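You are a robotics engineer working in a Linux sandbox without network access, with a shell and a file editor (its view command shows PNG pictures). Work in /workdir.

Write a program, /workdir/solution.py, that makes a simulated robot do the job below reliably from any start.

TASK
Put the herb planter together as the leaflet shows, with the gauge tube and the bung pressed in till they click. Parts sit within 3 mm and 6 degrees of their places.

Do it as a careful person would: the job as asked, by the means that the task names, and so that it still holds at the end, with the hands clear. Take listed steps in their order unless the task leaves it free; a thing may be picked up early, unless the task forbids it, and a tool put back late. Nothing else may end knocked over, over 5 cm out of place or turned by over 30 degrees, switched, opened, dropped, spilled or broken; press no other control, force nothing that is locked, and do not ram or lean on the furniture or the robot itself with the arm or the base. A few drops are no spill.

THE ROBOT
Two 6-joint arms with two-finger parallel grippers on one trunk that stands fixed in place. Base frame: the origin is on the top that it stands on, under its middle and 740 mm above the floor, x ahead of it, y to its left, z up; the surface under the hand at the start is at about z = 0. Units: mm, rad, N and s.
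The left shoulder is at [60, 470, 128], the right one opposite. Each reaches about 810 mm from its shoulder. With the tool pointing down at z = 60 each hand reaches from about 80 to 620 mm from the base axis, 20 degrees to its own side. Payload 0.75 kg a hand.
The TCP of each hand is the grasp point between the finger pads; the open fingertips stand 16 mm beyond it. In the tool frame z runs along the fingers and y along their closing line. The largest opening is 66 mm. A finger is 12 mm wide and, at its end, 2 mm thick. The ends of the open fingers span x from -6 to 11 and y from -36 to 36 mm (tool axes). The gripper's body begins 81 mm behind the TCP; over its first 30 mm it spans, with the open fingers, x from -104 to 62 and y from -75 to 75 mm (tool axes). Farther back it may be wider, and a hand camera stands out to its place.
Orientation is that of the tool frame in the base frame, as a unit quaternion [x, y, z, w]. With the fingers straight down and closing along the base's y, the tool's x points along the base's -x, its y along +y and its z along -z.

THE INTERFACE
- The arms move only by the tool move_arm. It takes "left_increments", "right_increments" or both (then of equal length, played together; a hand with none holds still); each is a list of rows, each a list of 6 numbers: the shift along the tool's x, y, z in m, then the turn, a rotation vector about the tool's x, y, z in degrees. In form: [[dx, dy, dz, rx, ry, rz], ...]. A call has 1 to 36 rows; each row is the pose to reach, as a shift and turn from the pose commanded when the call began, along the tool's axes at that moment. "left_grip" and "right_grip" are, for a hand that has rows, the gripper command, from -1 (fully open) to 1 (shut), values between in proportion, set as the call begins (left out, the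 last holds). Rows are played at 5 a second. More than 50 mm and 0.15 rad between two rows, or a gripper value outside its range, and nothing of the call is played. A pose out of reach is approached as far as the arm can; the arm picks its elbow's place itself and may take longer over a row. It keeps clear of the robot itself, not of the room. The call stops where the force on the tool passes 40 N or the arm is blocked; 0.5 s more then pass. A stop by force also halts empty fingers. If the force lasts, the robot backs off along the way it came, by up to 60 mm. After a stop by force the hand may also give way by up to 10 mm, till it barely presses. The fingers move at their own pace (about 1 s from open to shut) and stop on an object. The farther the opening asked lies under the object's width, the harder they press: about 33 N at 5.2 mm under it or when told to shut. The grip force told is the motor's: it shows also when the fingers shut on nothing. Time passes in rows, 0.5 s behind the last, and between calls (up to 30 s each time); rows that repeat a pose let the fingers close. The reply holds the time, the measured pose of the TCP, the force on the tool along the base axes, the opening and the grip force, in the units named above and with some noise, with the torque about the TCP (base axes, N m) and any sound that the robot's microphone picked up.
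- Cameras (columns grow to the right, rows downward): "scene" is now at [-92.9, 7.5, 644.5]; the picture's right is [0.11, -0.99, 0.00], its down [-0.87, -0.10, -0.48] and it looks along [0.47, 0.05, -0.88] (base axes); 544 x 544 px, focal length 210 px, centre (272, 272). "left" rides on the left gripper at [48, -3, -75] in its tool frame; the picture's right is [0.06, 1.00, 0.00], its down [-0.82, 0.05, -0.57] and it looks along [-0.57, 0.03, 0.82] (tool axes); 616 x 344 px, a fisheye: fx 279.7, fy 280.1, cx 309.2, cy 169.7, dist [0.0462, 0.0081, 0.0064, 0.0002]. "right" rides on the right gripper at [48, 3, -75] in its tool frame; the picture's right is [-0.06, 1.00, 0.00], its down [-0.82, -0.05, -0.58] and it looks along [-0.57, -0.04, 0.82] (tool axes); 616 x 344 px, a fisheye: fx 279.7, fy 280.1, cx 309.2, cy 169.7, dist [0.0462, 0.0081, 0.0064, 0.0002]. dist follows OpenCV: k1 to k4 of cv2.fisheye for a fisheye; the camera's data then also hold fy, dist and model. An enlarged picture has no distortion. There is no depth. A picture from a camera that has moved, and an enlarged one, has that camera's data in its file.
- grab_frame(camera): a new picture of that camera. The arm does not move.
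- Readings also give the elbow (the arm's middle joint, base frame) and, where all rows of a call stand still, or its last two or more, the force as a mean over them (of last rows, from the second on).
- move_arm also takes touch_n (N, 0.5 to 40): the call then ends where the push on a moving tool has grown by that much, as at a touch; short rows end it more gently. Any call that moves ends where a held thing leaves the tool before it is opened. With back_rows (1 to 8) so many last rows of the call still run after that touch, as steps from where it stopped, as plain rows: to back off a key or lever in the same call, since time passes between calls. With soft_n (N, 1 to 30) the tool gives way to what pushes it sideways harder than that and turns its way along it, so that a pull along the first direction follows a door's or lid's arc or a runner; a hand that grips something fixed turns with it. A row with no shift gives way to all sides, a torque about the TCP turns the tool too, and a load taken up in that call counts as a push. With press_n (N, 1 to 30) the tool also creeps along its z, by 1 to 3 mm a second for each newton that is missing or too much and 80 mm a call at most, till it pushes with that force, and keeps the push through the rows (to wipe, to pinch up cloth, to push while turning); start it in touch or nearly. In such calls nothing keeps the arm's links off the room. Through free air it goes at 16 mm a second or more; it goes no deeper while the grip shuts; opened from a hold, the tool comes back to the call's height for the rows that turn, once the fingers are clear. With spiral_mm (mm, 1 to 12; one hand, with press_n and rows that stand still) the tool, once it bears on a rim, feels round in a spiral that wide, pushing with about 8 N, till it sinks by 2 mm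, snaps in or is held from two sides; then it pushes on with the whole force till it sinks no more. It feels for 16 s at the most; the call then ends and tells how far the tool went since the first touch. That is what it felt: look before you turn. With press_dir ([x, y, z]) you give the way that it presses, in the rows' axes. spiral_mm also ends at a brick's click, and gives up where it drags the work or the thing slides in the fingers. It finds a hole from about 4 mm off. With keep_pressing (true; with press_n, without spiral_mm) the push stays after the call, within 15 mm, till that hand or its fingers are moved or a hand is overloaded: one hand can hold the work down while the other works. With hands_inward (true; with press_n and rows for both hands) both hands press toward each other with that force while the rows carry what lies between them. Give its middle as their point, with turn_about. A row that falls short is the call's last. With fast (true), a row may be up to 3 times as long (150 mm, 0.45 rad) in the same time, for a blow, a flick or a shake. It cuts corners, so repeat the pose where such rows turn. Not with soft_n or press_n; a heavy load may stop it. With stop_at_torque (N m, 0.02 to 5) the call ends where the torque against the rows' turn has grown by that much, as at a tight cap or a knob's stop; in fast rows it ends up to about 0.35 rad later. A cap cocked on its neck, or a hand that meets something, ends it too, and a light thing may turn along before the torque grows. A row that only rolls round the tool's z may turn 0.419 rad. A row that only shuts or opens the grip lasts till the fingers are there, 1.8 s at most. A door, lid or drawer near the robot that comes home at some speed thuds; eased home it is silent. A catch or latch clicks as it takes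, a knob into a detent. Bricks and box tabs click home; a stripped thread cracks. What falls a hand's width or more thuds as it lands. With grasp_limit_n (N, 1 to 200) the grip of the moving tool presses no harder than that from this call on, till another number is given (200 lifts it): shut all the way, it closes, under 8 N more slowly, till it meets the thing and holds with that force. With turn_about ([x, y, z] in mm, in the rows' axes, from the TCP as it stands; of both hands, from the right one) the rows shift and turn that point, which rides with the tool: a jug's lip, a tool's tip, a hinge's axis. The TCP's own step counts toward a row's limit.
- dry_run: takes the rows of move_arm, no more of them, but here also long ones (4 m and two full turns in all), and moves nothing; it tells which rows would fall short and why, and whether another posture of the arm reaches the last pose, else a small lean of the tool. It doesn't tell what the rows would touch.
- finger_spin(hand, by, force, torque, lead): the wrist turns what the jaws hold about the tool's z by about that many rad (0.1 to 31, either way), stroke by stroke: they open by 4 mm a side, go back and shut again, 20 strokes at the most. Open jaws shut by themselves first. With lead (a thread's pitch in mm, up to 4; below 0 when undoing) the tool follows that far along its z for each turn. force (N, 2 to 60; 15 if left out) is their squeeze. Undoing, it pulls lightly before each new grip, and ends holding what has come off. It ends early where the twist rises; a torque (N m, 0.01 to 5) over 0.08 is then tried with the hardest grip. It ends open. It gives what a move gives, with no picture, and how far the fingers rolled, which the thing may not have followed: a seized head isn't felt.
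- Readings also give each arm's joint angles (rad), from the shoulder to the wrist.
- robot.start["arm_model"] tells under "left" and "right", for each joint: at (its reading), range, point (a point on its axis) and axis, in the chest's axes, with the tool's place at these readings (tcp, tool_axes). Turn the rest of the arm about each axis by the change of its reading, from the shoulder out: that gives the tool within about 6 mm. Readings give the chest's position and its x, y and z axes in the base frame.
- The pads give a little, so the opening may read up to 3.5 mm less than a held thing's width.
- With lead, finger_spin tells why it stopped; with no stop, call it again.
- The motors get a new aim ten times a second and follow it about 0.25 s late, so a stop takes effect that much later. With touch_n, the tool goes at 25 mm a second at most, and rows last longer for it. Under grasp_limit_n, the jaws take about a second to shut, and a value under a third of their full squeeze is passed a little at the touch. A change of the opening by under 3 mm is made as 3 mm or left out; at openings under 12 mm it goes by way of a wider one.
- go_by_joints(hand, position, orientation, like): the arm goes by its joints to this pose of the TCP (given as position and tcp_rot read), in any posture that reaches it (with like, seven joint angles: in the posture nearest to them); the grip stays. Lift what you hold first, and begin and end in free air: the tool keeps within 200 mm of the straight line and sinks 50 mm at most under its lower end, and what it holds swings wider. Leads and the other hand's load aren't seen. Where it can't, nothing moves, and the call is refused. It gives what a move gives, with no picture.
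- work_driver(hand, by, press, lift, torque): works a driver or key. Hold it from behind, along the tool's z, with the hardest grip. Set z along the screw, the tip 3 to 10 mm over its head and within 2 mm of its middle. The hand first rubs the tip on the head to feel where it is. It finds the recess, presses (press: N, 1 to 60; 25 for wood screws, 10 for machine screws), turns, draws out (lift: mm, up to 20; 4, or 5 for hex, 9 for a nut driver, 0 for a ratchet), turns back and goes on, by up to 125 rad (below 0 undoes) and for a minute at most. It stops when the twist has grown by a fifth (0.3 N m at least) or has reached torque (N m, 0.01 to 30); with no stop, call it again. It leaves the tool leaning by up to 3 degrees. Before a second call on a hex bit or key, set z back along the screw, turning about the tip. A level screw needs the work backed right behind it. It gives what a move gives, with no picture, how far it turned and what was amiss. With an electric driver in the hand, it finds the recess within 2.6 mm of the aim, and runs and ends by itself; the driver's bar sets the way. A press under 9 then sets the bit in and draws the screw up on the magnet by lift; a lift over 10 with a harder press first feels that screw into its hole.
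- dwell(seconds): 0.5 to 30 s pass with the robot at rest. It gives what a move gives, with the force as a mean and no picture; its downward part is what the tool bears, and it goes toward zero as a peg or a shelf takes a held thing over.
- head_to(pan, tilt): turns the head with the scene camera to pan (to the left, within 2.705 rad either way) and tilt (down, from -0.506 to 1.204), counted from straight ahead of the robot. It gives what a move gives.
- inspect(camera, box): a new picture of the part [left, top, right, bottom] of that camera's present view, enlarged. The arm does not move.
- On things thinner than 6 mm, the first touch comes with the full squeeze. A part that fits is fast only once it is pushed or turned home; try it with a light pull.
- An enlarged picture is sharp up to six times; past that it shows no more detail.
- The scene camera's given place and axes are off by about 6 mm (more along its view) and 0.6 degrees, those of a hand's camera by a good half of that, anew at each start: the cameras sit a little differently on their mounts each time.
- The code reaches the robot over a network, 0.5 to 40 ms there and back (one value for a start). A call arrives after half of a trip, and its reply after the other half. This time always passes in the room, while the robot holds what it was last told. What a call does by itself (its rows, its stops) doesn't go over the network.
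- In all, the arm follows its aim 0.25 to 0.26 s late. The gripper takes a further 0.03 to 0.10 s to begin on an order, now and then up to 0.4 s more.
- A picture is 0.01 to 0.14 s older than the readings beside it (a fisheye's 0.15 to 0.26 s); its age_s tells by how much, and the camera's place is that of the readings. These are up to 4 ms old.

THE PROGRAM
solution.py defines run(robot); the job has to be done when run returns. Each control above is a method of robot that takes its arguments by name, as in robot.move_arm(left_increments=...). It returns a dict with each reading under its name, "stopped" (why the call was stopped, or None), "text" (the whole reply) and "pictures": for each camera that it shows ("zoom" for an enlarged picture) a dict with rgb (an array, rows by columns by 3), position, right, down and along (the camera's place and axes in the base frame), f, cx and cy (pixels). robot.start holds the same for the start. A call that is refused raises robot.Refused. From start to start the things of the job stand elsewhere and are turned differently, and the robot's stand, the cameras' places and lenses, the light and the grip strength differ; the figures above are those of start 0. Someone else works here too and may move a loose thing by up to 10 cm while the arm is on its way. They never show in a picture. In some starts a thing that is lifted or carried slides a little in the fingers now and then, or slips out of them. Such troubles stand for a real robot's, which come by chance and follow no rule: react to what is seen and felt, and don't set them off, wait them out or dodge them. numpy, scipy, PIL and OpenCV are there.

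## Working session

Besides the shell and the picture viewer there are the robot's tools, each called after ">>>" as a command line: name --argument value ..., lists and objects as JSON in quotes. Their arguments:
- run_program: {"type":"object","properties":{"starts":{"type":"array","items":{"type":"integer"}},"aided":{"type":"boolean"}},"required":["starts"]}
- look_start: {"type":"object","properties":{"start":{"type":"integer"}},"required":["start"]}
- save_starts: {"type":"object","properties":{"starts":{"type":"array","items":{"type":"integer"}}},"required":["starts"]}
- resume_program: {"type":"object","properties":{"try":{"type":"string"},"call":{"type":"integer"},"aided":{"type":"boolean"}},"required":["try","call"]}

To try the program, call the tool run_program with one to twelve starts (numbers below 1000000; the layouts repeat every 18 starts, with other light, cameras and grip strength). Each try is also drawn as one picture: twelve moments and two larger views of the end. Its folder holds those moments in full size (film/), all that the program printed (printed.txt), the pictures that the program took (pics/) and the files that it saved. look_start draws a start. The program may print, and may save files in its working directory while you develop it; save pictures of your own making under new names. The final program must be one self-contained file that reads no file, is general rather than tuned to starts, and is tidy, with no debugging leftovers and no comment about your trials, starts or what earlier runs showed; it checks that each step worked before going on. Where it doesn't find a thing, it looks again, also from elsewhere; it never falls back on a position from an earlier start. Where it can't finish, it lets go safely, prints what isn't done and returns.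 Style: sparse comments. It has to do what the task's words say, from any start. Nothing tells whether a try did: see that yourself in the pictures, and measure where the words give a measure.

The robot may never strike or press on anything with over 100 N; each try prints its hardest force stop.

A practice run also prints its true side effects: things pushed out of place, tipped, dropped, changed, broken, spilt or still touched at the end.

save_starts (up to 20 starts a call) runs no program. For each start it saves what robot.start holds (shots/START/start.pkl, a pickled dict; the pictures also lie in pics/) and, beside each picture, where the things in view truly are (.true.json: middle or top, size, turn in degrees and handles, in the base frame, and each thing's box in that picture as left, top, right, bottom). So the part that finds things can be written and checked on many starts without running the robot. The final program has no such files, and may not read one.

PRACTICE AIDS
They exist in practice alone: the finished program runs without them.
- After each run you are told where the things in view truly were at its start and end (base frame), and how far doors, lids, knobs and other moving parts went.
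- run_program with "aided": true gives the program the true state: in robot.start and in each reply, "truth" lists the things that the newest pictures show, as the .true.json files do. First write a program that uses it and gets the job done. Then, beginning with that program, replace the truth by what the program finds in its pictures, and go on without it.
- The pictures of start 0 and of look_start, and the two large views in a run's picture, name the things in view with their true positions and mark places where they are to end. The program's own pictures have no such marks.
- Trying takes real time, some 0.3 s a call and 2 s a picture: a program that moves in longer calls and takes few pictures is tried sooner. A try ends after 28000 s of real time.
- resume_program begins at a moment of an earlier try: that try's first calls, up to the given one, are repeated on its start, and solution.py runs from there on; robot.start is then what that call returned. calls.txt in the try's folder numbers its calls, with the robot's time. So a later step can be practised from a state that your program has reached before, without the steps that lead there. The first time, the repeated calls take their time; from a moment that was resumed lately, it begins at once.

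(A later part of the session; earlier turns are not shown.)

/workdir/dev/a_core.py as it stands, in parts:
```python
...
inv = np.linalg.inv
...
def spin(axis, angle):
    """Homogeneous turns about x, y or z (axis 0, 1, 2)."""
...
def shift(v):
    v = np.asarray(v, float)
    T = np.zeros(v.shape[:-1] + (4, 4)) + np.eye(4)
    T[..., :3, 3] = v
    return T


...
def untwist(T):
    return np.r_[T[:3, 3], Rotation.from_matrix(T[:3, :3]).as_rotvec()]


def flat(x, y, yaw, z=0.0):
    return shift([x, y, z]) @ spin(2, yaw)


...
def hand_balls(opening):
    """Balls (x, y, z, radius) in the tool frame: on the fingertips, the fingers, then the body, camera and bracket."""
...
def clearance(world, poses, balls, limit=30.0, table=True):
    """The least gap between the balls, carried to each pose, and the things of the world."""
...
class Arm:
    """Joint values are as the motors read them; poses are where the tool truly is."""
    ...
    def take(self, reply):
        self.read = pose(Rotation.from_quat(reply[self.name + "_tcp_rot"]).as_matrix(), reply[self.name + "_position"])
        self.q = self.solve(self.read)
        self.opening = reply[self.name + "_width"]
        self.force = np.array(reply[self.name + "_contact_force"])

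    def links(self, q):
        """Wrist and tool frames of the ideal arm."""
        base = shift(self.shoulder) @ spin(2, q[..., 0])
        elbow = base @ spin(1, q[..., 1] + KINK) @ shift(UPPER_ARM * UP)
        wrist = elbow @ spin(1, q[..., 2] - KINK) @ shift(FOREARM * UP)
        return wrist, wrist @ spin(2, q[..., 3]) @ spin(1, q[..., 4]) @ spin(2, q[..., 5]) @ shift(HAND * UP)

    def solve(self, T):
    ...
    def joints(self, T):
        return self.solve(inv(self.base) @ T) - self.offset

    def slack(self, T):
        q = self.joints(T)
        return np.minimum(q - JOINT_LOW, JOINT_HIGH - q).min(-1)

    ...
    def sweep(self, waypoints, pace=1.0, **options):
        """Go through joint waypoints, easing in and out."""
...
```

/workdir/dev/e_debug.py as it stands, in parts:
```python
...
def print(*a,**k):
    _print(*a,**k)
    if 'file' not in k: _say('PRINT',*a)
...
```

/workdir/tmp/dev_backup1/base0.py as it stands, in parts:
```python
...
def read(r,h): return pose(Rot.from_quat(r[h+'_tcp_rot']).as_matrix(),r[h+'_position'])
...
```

```bash
cd /workdir && cat > dev/t5.py <<'EOF'


import pickle
def run(robot):
    np.set_printoptions(precision=1, suppress=True, linewidth=200)
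    L, R = Arm(robot, 'left'), Arm(robot, 'right')
    def lines(r): return [l for l in r['text'].split('\n') if not l.startswith(('clock','left_','right_','chest','head pan','left joints','right joints'))]
    L.sweep([L.rest]); R.sweep([R.rest])
    def rows(a, Ts): return [(untwist(inv(a.links(a.aim)[1]) @ T) * ([0.001]*3+[180/np.pi]*3)).tolist() for T in Ts]
    down = lambda x, y, z, yaw=0: flat(x, y, yaw, z) @ spin(1, np.pi)
    R.sweep([R.joints(down(200,-250,100))]); R.sweep([R.joints(down(60,-270,60))])
    r = robot.move_arm(right_increments=[[0,-0.012*k,0,0,0,0] for k in range(1,7)]); R.take(r); print(lines(r), R.read[:3,3])
    r = robot.move_arm(right_increments=[[0,0.012*k,0,0,0,0] for k in range(1,7)]); R.take(r); print(lines(r), R.read[:3,3])
    T = down(160,-220,130)
    r = robot.go_by_joints(hand='right', position=T[:3,3].tolist(), orientation=Rotation.from_matrix(T[:3,:3]).as_quat().tolist()); R.take(r); R.aim=R.solve(T)
    rng=np.random.default_rng(0); out=[]; N=6000
    a=rng.uniform(0.2,1.9,N); d=rng.uniform(120,260,N)
    T=shift(np.c_[60+d*np.cos(a),-470+d*np.sin(a),rng.uniform(8,130,N)])@spin(2,rng.uniform(-3.14,3.14,N))@spin(1,np.pi-rng.uniform(0,1.1,N))@spin(2,rng.uniform(-3.14,3.14,N))
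    T=T[R.slack(T)>0.03]; T=T[clearance({},T,hand_balls(40))>0][:350]
    for t in T:
        q=R.joints(t); far=q+[0,-0.15,-0.35,0,0,0]
        path=[*np.linspace(R.aim,far,4)[1:],q]
        r=robot.dry_run(right_increments=rows(R,R.links(np.array(path))[1])); out.append((t,r['text']))
    pickle.dump(out,open('dry.pkl','wb'))
EOF
cat dev/a_core.py dev/t5.py > solution.py
```

```text
(no output)
```

>>> run_program --starts '[8]' --aided true

```text
start 8: the program ran to its end; ended at 21 s after 357 calls; force stops 0; side effects: none; picture: runs/015_start8/film.png
truly, at the start (base frame, mm): planter tank middle [227.0, -32.0, 30.0], turned -92.0 degrees; planter deck middle [376.0, -32.0, 7.0], turned -95.0 degrees; basil seedling middle [280.0, 180.0, 62.0], turned 93.0 degrees; chive seedling middle [422.0, 299.0, 27.0], turned -52.0 degrees; cress seedling middle [191.0, 177.0, 62.0], turned 24.0 degrees; level float middle [135.0, -225.0, 12.0], turned 86.0 degrees; gauge tube middle [303.0, -249.0, 43.0], turned -91.0 degrees; filler bung middle [395.0, -186.0, 12.0], turned 177.0 degrees; seedling board middle [304.0, 189.0, 9.0], turned -84.0 degrees; gauge board middle [303.0, -249.0, 9.0], turned -91.0 degrees; planter leaflet middle [556.0, -33.0, 133.0], turned -93.0 degrees
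truly, at the end (base frame, mm): planter tank middle [227.0, -32.0, 30.0], turned -92.0 degrees; planter deck middle [376.0, -32.0, 7.0], turned -95.0 degrees; basil seedling middle [280.0, 180.0, 62.0], turned 93.0 degrees; chive seedling middle [422.0, 299.0, 27.0], turned -52.0 degrees; cress seedling middle [191.0, 177.0, 62.0], turned 24.0 degrees; level float middle [135.0, -225.0, 12.0], turned 86.0 degrees; gauge tube middle [303.0, -249.0, 43.0], turned -91.0 degrees; filler bung middle [395.0, -186.0, 12.0], turned 177.0 degrees; gauge board middle [303.0, -249.0, 9.0], turned -91.0 degrees; seedling board middle [304.0, 189.0, 9.0], turned -84.0 degrees; planter leaflet middle [556.0, -33.0, 133.0], turned -93.0 degrees
["right hand out of reach, approached as far as the arm can: row 4 (row 4: the arm would meet the robot's body; short by 12.0 mm and 0.0 rad)"] [  61.5 -302.7   58.4]
[] [  61.4 -236.7   60.1]
```

```bash
cd /workdir && ls -la . dev && cat build.sh lg.sh && wc -l dev/[a-e]_*.py && cat dev/a_core.py
```

```text
.:
total 72
drwxr-xr-x  8 agent agent  4096 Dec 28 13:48 .
drwxr-xr-x 22 root  root   4096 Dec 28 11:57 ..
-rwxr-xr-x  1 agent agent   191 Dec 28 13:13 build.sh
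drwxr-xr-x  2 agent agent  4096 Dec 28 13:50 dev
-rwxr-xr-x  1 agent agent   300 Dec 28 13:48 lg.sh
-rw-r--r--  1 agent agent   823 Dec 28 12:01 mont.py
drwxr-xr-x  2 agent agent  4096 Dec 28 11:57 pics
drwxr-xr-x 48 agent agent  4096 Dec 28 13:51 runs
drwxr-xr-x 20 agent agent  4096 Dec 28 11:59 shots
-rw-r--r--  1 agent agent 21066 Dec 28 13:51 solution.py
drwxr-xr-x  3 agent agent  4096 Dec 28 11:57 start0
drwxr-xr-x  3 agent agent  4096 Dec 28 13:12 tmp

dev:
total 196
drwxr-xr-x 2 agent agent  4096 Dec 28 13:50 .
drwxr-xr-x 8 agent agent  4096 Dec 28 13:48 ..
-rw-r--r-- 1 agent agent 19401 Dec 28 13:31 a_core.py
-rw-r--r-- 1 agent agent 20379 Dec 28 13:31 b_vision.py
-rw-r--r-- 1 agent agent  2448 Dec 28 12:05 base0.py
-rw-r--r-- 1 agent agent  8319 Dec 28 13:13 c_plan.py
-rw-r--r-- 1 agent agent  1445 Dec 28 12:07 cam0.py
-rw-r--r-- 1 agent agent 19755 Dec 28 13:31 d_skills.py
-rw-r--r-- 1 agent agent  4618 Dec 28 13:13 e_debug.py
-rw-r--r-- 1 agent agent  4399 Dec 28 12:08 fit0.py
-rw-r--r-- 1 agent agent   701 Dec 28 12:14 kin0.py
-rw-r--r-- 1 agent agent  3630 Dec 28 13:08 off.py
-rw-r--r-- 1 agent agent  1128 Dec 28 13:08 p1.py
-rw-r--r-- 1 agent agent   815 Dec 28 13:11 p2.py
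-rw-r--r-- 1 agent agent  1093 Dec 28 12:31 s1.py
-rw-r--r-- 1 agent agent  3211 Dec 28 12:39 s10.py
-rw-r--r-- 1 agent agent  3460 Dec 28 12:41 s11.py
-rw-r--r-- 1 agent agent  1399 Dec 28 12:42 s12.py
-rw-r--r-- 1 agent agent  1424 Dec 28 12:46 s13.py
-rw-r--r-- 1 agent agent   979 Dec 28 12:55 s14.py
-rw-r--r-- 1 agent agent  1796 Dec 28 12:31 s2.py
-rw-r--r-- 1 agent agent  1222 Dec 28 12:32 s3.py
-rw-r--r-- 1 agent agent  2111 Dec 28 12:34 s4.py
-rw-r--r-- 1 agent agent  2055 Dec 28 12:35 s5.py
-rw-r--r-- 1 agent agent  2147 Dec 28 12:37 s6.py
-rw-r--r-- 1 agent agent   580 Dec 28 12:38 s7.py
-rw-r--r-- 1 agent agent  1516 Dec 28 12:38 s8.py
-rw-r--r-- 1 agent agent  1210 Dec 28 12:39 s9.py
-rw-r--r-- 1 agent agent  1442 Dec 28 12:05 t1.py
-rw-r--r-- 1 agent agent  1311 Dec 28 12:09 t2.py
-rw-r--r-- 1 agent agent  1363 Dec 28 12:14 t3.py
-rw-r--r-- 1 agent agent  3846 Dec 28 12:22 t4.py
-rw-r--r-- 1 agent agent  1665 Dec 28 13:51 t5.py
#!/bin/sh
cd /workdir && cat dev/a_core.py dev/b_vision.py dev/c_plan.py dev/d_skills.py "$@" > solution.py && python3 -c "import ast;ast.parse(open('solution.py').read())" && wc solution.py
#!/bin/sh
# lg.sh folder [from-call] [to-call]
grep -v '^\[[0-9]* [0-9]*s\]      ' /workdir/runs/$1/log.txt | sed 's/WORLD next \([a-z]*\) {.*}/WORLD \1/' | awk -v a=${2:-0} -v b=${3:-99999} '{n=substr($1,2)+0; if (substr($1,1,1)!="[" || (n>=a && n<=b)) print}' | sed 's/  */ /g' | cut -c1-${4:-200}
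  420 dev/a_core.py
  366 dev/b_vision.py
  166 dev/c_plan.py
  397 dev/d_skills.py
   76 dev/e_debug.py
 1425 total
"""Assemble the herb planter: float, deck, gauge tube, bung, then the three seedlings."""
import copy
from collections import namedtuple
from functools import cache
from itertools import product

import cv2
import numpy as np
from scipy.spatial import ConvexHull
from scipy.spatial.transform import Rotation

UP = np.array([0.0, 0.0, 1.0])
inv = np.linalg.inv
norm = np.linalg.norm


class Trouble(Exception):
    """A step went wrong; the job goes on from a fresh look."""


# ---------------------------------------------------------------- geometry

def unit(v):
    return v / (norm(v, axis=-1, keepdims=True) + 1e-12)


def spin(axis, angle):
    """Homogeneous turns about x, y or z (axis 0, 1, 2)."""
    angle = np.asarray(angle, float)
    i, j = (axis + 1) % 3, (axis + 2) % 3
    T = np.zeros(angle.shape + (4, 4))
    T[..., axis, axis] = T[..., 3, 3] = 1
    T[..., i, i] = T[..., j, j] = np.cos(angle)
    T[..., j, i] = np.sin(angle)
    T[..., i, j] = -T[..., j, i]
    return T


def shift(v):
    v = np.asarray(v, float)
    T = np.zeros(v.shape[:-1] + (4, 4)) + np.eye(4)
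    T[..., :3, 3] = v
    return T


def pose(R, p):
    T = shift(p)
    T[:3, :3] = R
    return T


def twist(x):
    return pose(cv2.Rodrigues(np.array(x[3:], float))[0], x[:3])


def untwist(T):
    return np.r_[T[:3, 3], Rotation.from_matrix(T[:3, :3]).as_rotvec()]


def flat(x, y, yaw, z=0.0):
    return shift([x, y, z]) @ spin(2, yaw)


def carry(T, points):
    return points @ np.swapaxes(T[..., :3, :3], -1, -2) + T[..., None, :3, 3]


def spot(T, point):
    return T[:3, :3] @ point + T[:3, 3]


def yaw_of(T):
    return np.arctan2(T[1, 0], T[0, 0])


def tilt_of(T):
    return np.degrees(np.arccos(np.clip(T[..., 2, 2], -1, 1)))


def lathe(profile, centre=(0, 0), sides=48):
    a = np.arange(sides) * 2 * np.pi / sides
    return np.vstack([np.c_[centre[0] + r * np.cos(a), centre[1] + r * np.sin(a), np.full(sides, z)]
                      for r, z in profile])


def slab(half_x, half_y, radius, heights, sides=24):
    a = (np.arange(sides) + 0.5) * 2 * np.pi / sides
    x = np.sign(np.cos(a)) * (half_x - radius) + radius * np.cos(a) / np.cos(a[0])
    y = np.sign(np.sin(a)) * (half_y - radius) + radius * np.sin(a) / np.cos(a[0])
    return np.vstack([np.c_[x, y, np.full(sides, z)] for z in heights])


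def box(xs, ys, zs):
    return np.array([[x, y, z] for x in xs for y in ys for z in zs], float)


def planes(points):
    return np.unique(ConvexHull(points).equations.round(4), axis=0)


# ---------------------------------------------------------------- shapes

class Shape:
    """Convex blocks that take up room, and convex faces (material, points) that show in pictures."""

    def __init__(self, blocks, faces=(), profile=None):
        self.blocks = [planes(b) for b in blocks]
        self.faces = list(faces)
        self.profile = profile
        corners = np.vstack(blocks)
        self.low, self.high = corners.min(0), corners.max(0)
        self.middle = (self.low + self.high) / 2
        self.balls = None
        if profile:
            rings = [(np.interp(z, *np.transpose(p)[::-1]), z) for _, p in profile
                     for z in np.linspace(p[0][1], p[-1][1], 2 + int(p[-1][1] - p[0][1]) // 15)]
            self.balls = np.c_[lathe(rings, sides=8), np.zeros(8 * len(rings))]

    def distance(self, points, limit):
        out = np.full(len(points), float(limit), np.float32)
        near = np.flatnonzero(((points > self.low - limit) & (points < self.high + limit)).all(1))
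        for block in self.blocks if len(near) else ():
            gaps = block[:, :3].astype(np.float32) @ points[near].T + block[:, 3:].astype(np.float32)
            out[near] = np.minimum(out[near], gaps.max(0))
        return out

    def hides(self, points, eye, margin):
        hidden = np.zeros(len(points), bool)
        for block in self.blocks:
            start = points @ block[:, :3].T + block[:, 3] - margin
            end = block[:, :3] @ eye + block[:, 3] - margin
            cut = start / np.where(abs(start - end) < 1e-9, 1e-9, start - end)
            enter = np.where(start > 0, np.where(end > 0, 2, cut), 0).max(1)
            leave = np.where((start <= 0) & (end > 0), cut, 1).min(1)
            hidden |= enter < leave
        return hidden


def turned(*profile):
    return Shape([lathe(p, sides=16) for _, p in profile], [(m, lathe(p)) for m, p in profile], profile)


def pot(colour):
    shape = turned((colour, [(18, 0), (23.2, 40)]), (colour, [(27, 40), (27, 52.2)]),
                   ("leaf", [(12, 52.2), (18, 70), (16, 90)]))
    shape.faces.insert(2, ("hole", lathe([(23.8, 52.2)])))
    return shape


def board(half_x, half_y):
    return Shape([slab(half_x, half_y, 10, (0, 18), 8)], [("wood", slab(half_x, half_y, 10, z)) for z in ([18], [0, 18])])


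def fingers(opening):
    """The two jaws in the tool frame."""
    def jaw(side, sections):
        return np.vstack([box(xs, [side * (opening / 2 + t) for t in ts], [z]) for z, xs, ts in sections])
    tips = [(16, (-1.7, 8.4), (0, 2)), (-25, (-8.5, 15.5), (0, 22))]
    roots = [tips[1], (-50, (-16, 34), (0, 34)), (-80, (-20, 34), (0, 34))]
    return Shape([jaw(side, part) for side in (-1, 1) for part in (tips, roots)])


POTS = ("cress", "chive", "basil")
PARTS = ("float", "tube", "bung") + POTS
DECK_TOP, DECK_SEAT = 13.0, 53.1
HOLES = {"tube": (105, 20, 11.05), "bung": (105, -22, 9.05),
         "cress": (38, 0, 23.3), "chive": (-27, 0, 23.3), "basil": (-92, 0, 23.3)}
# Where the foot of each part belongs, in the tank's frame.
SEATS = {"deck": (0, 0, DECK_SEAT), "float": (105, 20, 4), "tube": (105, 20, 58), "bung": (105, -22, 57),
         "cress": (38, 0, 26.1), "chive": (-27, 0, 26.1), "basil": (-92, 0, 26.1)}
WELL = [(16.3, 4), (16.3, 25.5)]
SHAPES = {
    "tank": Shape([box((-135, 135), sorted((s * 44, s * 47.5)), (0, 60)) for s in (-1, 1)]
                  + [box(sorted((s * 131.5, s * 135)), (-47.5, 47.5), (0, 60)) for s in (-1, 1)]
                  + [box((-135, 135), (-47.5, 47.5), (0, 4)), lathe(WELL, SEATS["float"], 16)],
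                  [("white", slab(135, 47.4, 8.2, (3.7, 59.6))), ("well", lathe(WELL[1:], SEATS["float"])),
                   ("hole", lathe([(14.15, 25.5)], SEATS["float"]))]),
    "deck": Shape([slab(135, 47.5, 8.5, (0, DECK_TOP), 8)],
                  [("deck", slab(135, 47.5, 8.5, [DECK_TOP]))]
                  + [("hole", lathe([(r, DECK_TOP)], (x, y))) for x, y, r in HOLES.values()]),
    "float": turned(("white", [(11, 0), (12.45, 2.2), (12.45, 28.8), (11, 30.4)]), ("red", [(2.4, 30.4), (2.4, 72.2)]),
                    ("red", [(5.9, 72.2), (5.9, 84), (3.2, 89)])),
    "tube": turned(("glass", [(9.2, 0), (11, 2), (11, 8.2)]), ("white", [(14.4, 8.2), (14.4, 13.2)]),
                   ("glass", [(11, 13.2), (11, 60.2)]), ("white", [(11.1, 60.2), (11.1, 63.7), (10, 65.1)])),
    "bung": turned(("green", [(7.5, 0), (8.9, 2), (8.9, 9.1)]), ("green", [(12.4, 9.1), (12.4, 21.7), (11.1, 22.9)])),
    "cress": pot("yellow"), "chive": pot("blue"), "basil": pot("orange"),
    "gauge board": board(37.5, 100), "seedling board": board(42.5, 115),
    "leaflet": Shape([np.r_[box((-210, 210), (-97, 97), [0]), box((-210, 210), (-1, 1), [265])]],
                     [("white", np.r_[box((-210, 210), [-96], [1]), box((-210, 210), [0], [265])])]),
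    "clutter": Shape([box((0, 560), (-400, 400), (0, 90))]),
    "stand": Shape([lathe([(52, 0), (52, 15)], sides=12),
                    np.r_[lathe([(26, 0)], sides=8), lathe([(26, 560)], (-90, 0), 8)]]
                   + [lathe([(110, 0), (110, 20), (70, 85)], (60, s * 470), 12) for s in (-1, 1)]),
}


def hand_balls(opening):
    """Balls (x, y, z, radius) in the tool frame: on the fingertips, the fingers, then the body, camera and bracket."""
    balls = []
    for z in (16, 12, 7, 2, -4, -10, -17, -25, -33, -41, -50, -64):
        left, right, thick = (np.interp(-z, (-16, 25, 50), row) for row in ((-1.7, -8.5, -16), (8.4, 15.5, 34), (2, 22, 34)))
        corners = [(x, y) for x in (left, right) for y in (0, thick)] + [((left + right) / 2, thick)]
        balls += [(x, s * (opening / 2 + y), z, (16 - z) / 40) for s in (-1, 1) for x, y in corners]
    balls += [(x, y, -94, 19) for x in (-10, 14) for y in np.linspace(-62, 62, 7)]
    balls += [(52, 0, -80, 17), (32, 0, -88, 14), (-30, 0, -115, 24), (-52, 0, -120, 22)]
    balls += [(x, y, z, 16) for x, z in ((-101, -101), (-109, -116), (-82, -112), (-78, -130), (-94, -126))
              for y in (-14, 14)]
    balls += [(0, 0, z, 40) for z in (-130, -165, -200)]
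    return np.array(balls, float)


TIPS, FINGERS, BODY = slice(0, 20), slice(20, 120), slice(120, None)


def clearance(world, poses, balls, limit=30.0, table=True):
    """The least gap between the balls, carried to each pose, and the things of the world."""
    points = carry(poses, balls[..., :3]).astype(np.float32)
    radius = np.broadcast_to(balls[..., 3], points.shape[:-1])
    gap = (points[..., 2] - radius).min(-1) if table else np.full(points.shape[:-2], limit)
    every, span = points.reshape(-1, 3), limit + radius.max()
    corners = box(*zip(every.min(0), every.max(0)))
    for name, T in world.items():
        shape, bounds = SHAPES[name], carry(inv(T), corners)
        if (bounds.min(0) < shape.high + span).all() and (bounds.max(0) > shape.low - span).all():
            far = shape.distance(carry(inv(T).astype(np.float32), every), span).reshape(radius.shape)
            gap = np.minimum(gap, (far - radius).min(-1))
    return np.minimum(gap, limit)


def without(world, *names):
    return {name: T for name, T in world.items() if name not in names}


# ---------------------------------------------------------------- arms

UPPER_ARM, FOREARM, HAND, KINK = 305.9, 300.0, 199.7, 0.1958
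JOINT_LOW = np.array([-3.0, -1.7, 0.42, -2.4, 0.3, -2.93])
JOINT_HIGH = np.array([3.0, 1.17, 3.0, 2.4, 2.14, 2.93])
LEVER = np.array([450, 450, 350, 200, 200, 100])
STIFFNESS = np.array([350, 350, 380, 87, 87, 87]) * 1000.0
FRICTION = np.array([[-3, -13, -8, -5, -6, -4], [3, 9, 6, 5, 6, 4]]) / 1000
# How far an arm may differ from its model: base shift and tilt, joint zeros, then the camera on its mount.
ARM_SPREAD = [5, 2, 1, 0.004, 0.004, 0.01, 0.006, 0.006, 0.033, 0.03, 0.04, 3, 3, 3, 0.005, 0.005, 0.005]
WIDEST = 66.0


class Arm:
    """Joint values are as the motors read them; poses are where the tool truly is."""

    def __init__(self, robot, name):
        self.robot, self.name = robot, name
        start = robot.start
        self.shoulder = np.add(start["chest position"], start["arm_model"][name]["point"][1])
        self.side = np.sign(self.shoulder[1])
        self.lag = FRICTION.copy()
        self.clicks = 0
        self.take(start)
        self.aim = self.q.copy()
        self.bracket = inv(self.read) @ camera_pose(start["pictures"][name])
        self.bracket[:3, 3] = 48, -3 * self.side, -75
        self.correct(np.zeros(len(ARM_SPREAD)))
        self.rest = self.joints(flat(290, 480 * self.side, 0, 270) @ spin(1, np.pi - 0.15))

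    def correct(self, error):
        self.base = shift(self.shoulder) @ twist([*error[:5], 0]) @ shift(-self.shoulder)
        self.offset, self.mount = error[5:11], self.bracket @ twist(error[11:])

    def take(self, reply):
        self.read = pose(Rotation.from_quat(reply[self.name + "_tcp_rot"]).as_matrix(), reply[self.name + "_position"])
        self.q = self.solve(self.read)
        self.opening = reply[self.name + "_width"]
        self.force = np.array(reply[self.name + "_contact_force"])

    def links(self, q):
        """Wrist and tool frames of the ideal arm."""
        base = shift(self.shoulder) @ spin(2, q[..., 0])
        elbow = base @ spin(1, q[..., 1] + KINK) @ shift(UPPER_ARM * UP)
        wrist = elbow @ spin(1, q[..., 2] - KINK) @ shift(FOREARM * UP)
        return wrist, wrist @ spin(2, q[..., 3]) @ spin(1, q[..., 4]) @ spin(2, q[..., 5]) @ shift(HAND * UP)

    def solve(self, T):
        w = T[..., :3, 3] - HAND * T[..., :3, 2] - self.shoulder
        r, d = np.hypot(w[..., 0], w[..., 1]), norm(w, axis=-1)
        azimuth = np.arctan2(w[..., 1], w[..., 0])
        bend = np.arccos(np.clip((UPPER_ARM ** 2 + d * d - FOREARM ** 2) / (2 * UPPER_ARM * d), -1, 1))
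        upper = np.arctan2(r, w[..., 2]) - bend
        fore = np.arctan2(r - UPPER_ARM * np.sin(upper), w[..., 2] - UPPER_ARM * np.cos(upper))
        M = spin(1, -fore) @ spin(2, -azimuth) @ T
        return np.stack([azimuth, upper - KINK, fore - upper + KINK, np.arctan2(M[..., 1, 2], M[..., 0, 2]),
                         np.arccos(np.clip(M[..., 2, 2], -1, 1)), np.arctan2(M[..., 2, 1], -M[..., 2, 0])], -1)

    def tool(self, q=None):
        return self.base @ self.links((self.q if q is None else q) + self.offset)[1]

    def joints(self, T):
        return self.solve(inv(self.base) @ T) - self.offset

    def slack(self, T):
        q = self.joints(T)
        return np.minimum(q - JOINT_LOW, JOINT_HIGH - q).min(-1)

    def room(self, world, q, balls, limit=30.0):
        """Clearance of the hand, what it holds and the forearm."""
        wrist, tool = (self.base @ T for T in self.links(q + self.offset))
        forearm = np.array([(0, 0, z, 42) for z in (-40, -90, -150, -220, -290)], float)
        return np.minimum(clearance(world, tool, balls, limit), clearance(without(world, "stand"), wrist, forearm, limit))

    def play(self, path, opening=None, **options):
        """Command the joint rows of path."""
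        if opening is not None:
            options[self.name + "_grip"] = float(np.clip(1 - 2 * opening / WIDEST, -1, 1))
        for first in range(0, len(path), 36):
            part = np.array(path[first:first + 36])
            steps = [untwist(T) for T in inv(self.links(self.aim)[1]) @ self.links(part)[1]]
            rows = (np.array(steps) * ([0.001] * 3 + [180 / np.pi] * 3)).tolist()
            reply = self.robot.move_arm(**{self.name + "_increments": rows}, **options)
            self.take(reply)
            self.clicks += any(line.startswith("heard") and ("snap" in line or "click" in line) for line in reply["text"].splitlines())
            if reply["stopped"] or "out of reach" in reply["text"]:
                self.aim = self.q.copy()
                raise Trouble(f"the {self.name} arm {(reply['stopped'] or 'fell short').splitlines()[0]}")
            self.aim = part[-1]

    def sweep(self, waypoints, pace=1.0, **options):
        """Go through joint waypoints, easing in and out."""
        points = np.array([self.aim, *waypoints])
        fine = np.vstack([np.linspace(a, b, 30, endpoint=False) for a, b in zip(points, points[1:])] + [points[-1:]])
        T = self.links(fine)[1]
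        turn = norm(np.diff(T[:, :3, :3], axis=0), axis=(1, 2)) / np.sqrt(2)
        length = np.r_[0, np.cumsum(np.maximum(norm(np.diff(T[:, :3, 3], axis=0), axis=1) / 44, turn / 0.135) + 1e-9)]
        count = int(np.ceil(length[-1] / pace)) + 3
        speed = np.minimum(1, np.minimum(np.arange(1, count + 1), np.arange(count, 0, -1)) / 2.5)
        marks = np.cumsum(speed) / speed.sum() * length[-1]
        self.play(np.transpose([np.interp(marks, length, column) for column in fine.T]), **options)
        self.lag = FRICTION.copy()

    def wait(self, rows=2, **options):
        self.play([self.aim] * rows, **options)

    def step(self, T, push=0.0):
        """A short move to T that allows for the joints' friction, pushing down with push (N) on top."""
        goal = self.joints(T)
        rise = (self.tool(goal + 1e-4 * np.eye(6))[:, 2, 3] - T[2, 3]) / 1e-4
        load = -push * rise / STIFFNESS
        way = np.clip((goal + load - self.q) * LEVER / 0.6, -1, 1)
        aim = goal + load + self.lag.mean(0) + way * (self.lag[1] - self.lag[0]) / 2
        rows = int(max(norm((goal - self.q) * LEVER) / 8, abs(aim - self.aim).max() / 0.05)) + 1
        self.play(np.linspace(self.aim, aim, rows + 1)[1:])
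        return goal, way

    def learn(self, goal, way):
        """Correct the friction allowance by what a free step missed."""
        self.lag += 0.7 * (goal - self.q) * np.array([-way, way]).clip(0)
        self.lag = np.clip(self.lag, FRICTION - 0.02, FRICTION + 0.02)

    def miss(self, T):
        error = untwist(inv(T) @ self.tool())
        return np.hypot(norm(error[:3]), 80 * norm(error[3:]))

    def settle(self, T, within=0.7, tries=6):
        for _ in range(tries):
            if self.miss(T) < within:
                break
            self.learn(*self.step(T))

    def lower(self, T, careful=0.0, limit=7.0):
        """Go straight down to T, over the last careful mm in small steps. Returns the height left where it touched."""
        def height():
            return self.tool()[2, 3] - T[2, 3]
        level, free = height(), None
        while level > 0:
            level = max(0, level - np.clip((level - careful) / 2, 2.5, 14))
            move = self.step(shift(level * UP) @ T)
            if free is not None and self.force[2] - free > limit and height() > level + 0.5:
                self.step(self.tool())
                return height()
            self.learn(*move)
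            free = max(self.force[2], 2) if free is None else 0.7 * free + 0.3 * self.force[2]
        return None

    def rise(self, height, **options):
        """Go straight up, as far as the joints allow."""
        line = shift(np.outer(np.r_[2, 5, np.linspace(10, height, int(height / 8))], UP)) @ self.tool()
        path = self.joints(line[self.slack(line) > min(0, self.slack(self.tool()) - 0.02)])
        if len(path):
            self.play(path + np.where(path[-1] > self.q, FRICTION[1], FRICTION[0]) * (abs(path[-1] - self.q) > 0.01), **options)


def camera_pose(picture):
    u, _, v = np.linalg.svd(np.c_[picture["right"], picture["down"], picture["along"]])
    return pose(u @ v, picture["position"])


def route(arm, world, goal, balls, want=25.0):
    """Joint waypoints to goal that keep the wanted gap, or as much of it as both ends have."""
    start, rng = arm.q, np.random.default_rng(0)
    ends = arm.room(world, np.array([start, goal]), balls, want)
    t = np.linspace(0, 1, 15)[:, None]
    best, best_cost = None, np.inf
    for spread in (0, 0.1, 0.2, 0.35, 0.5):
        count = 60 if spread else 1
        noise = spread * (rng.normal(size=(count, 1, 6)) * [0.5, 0.5, 0.5, 0.3, 0.5, 0.5] + [0, -0.7, 0, 0, 0, 0])
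        vias = start + (goal - start) * rng.uniform([0.05, 0.55], [0.45, 0.95], (count, 2))[..., None] + noise
        vias = np.clip(vias, np.minimum(JOINT_LOW, start), np.maximum(JOINT_HIGH, start))
        nodes = [np.tile(start, (count, 1)), vias[:, 0], vias[:, 1], np.tile(goal, (count, 1))]
        paths = np.concatenate([a[:, None] + (b - a)[:, None] * t for a, b in zip(nodes, nodes[1:])], 1)
        gone = np.cumsum(norm(np.diff(paths, axis=1, prepend=paths[:, :1]) * LEVER, axis=2), 1)
        need = np.minimum(want, np.minimum(ends[0] - 1 + 0.15 * gone, ends[1] - 1 + 0.15 * (gone[:, -1:] - gone)))
        short = (need - arm.room(world, paths, balls, want)).max(1).clip(0)
        cost = 100 * short + gone[:, -1]
        k = cost.argmin()
        if cost[k] < best_cost:
            best, best_cost, lack = [*vias[k], goal], cost[k], short[k]
        if lack < 1:
            break
    if lack > 0.6 * want:
        raise Trouble(f"no free way for the {arm.name} arm")
    return best
```

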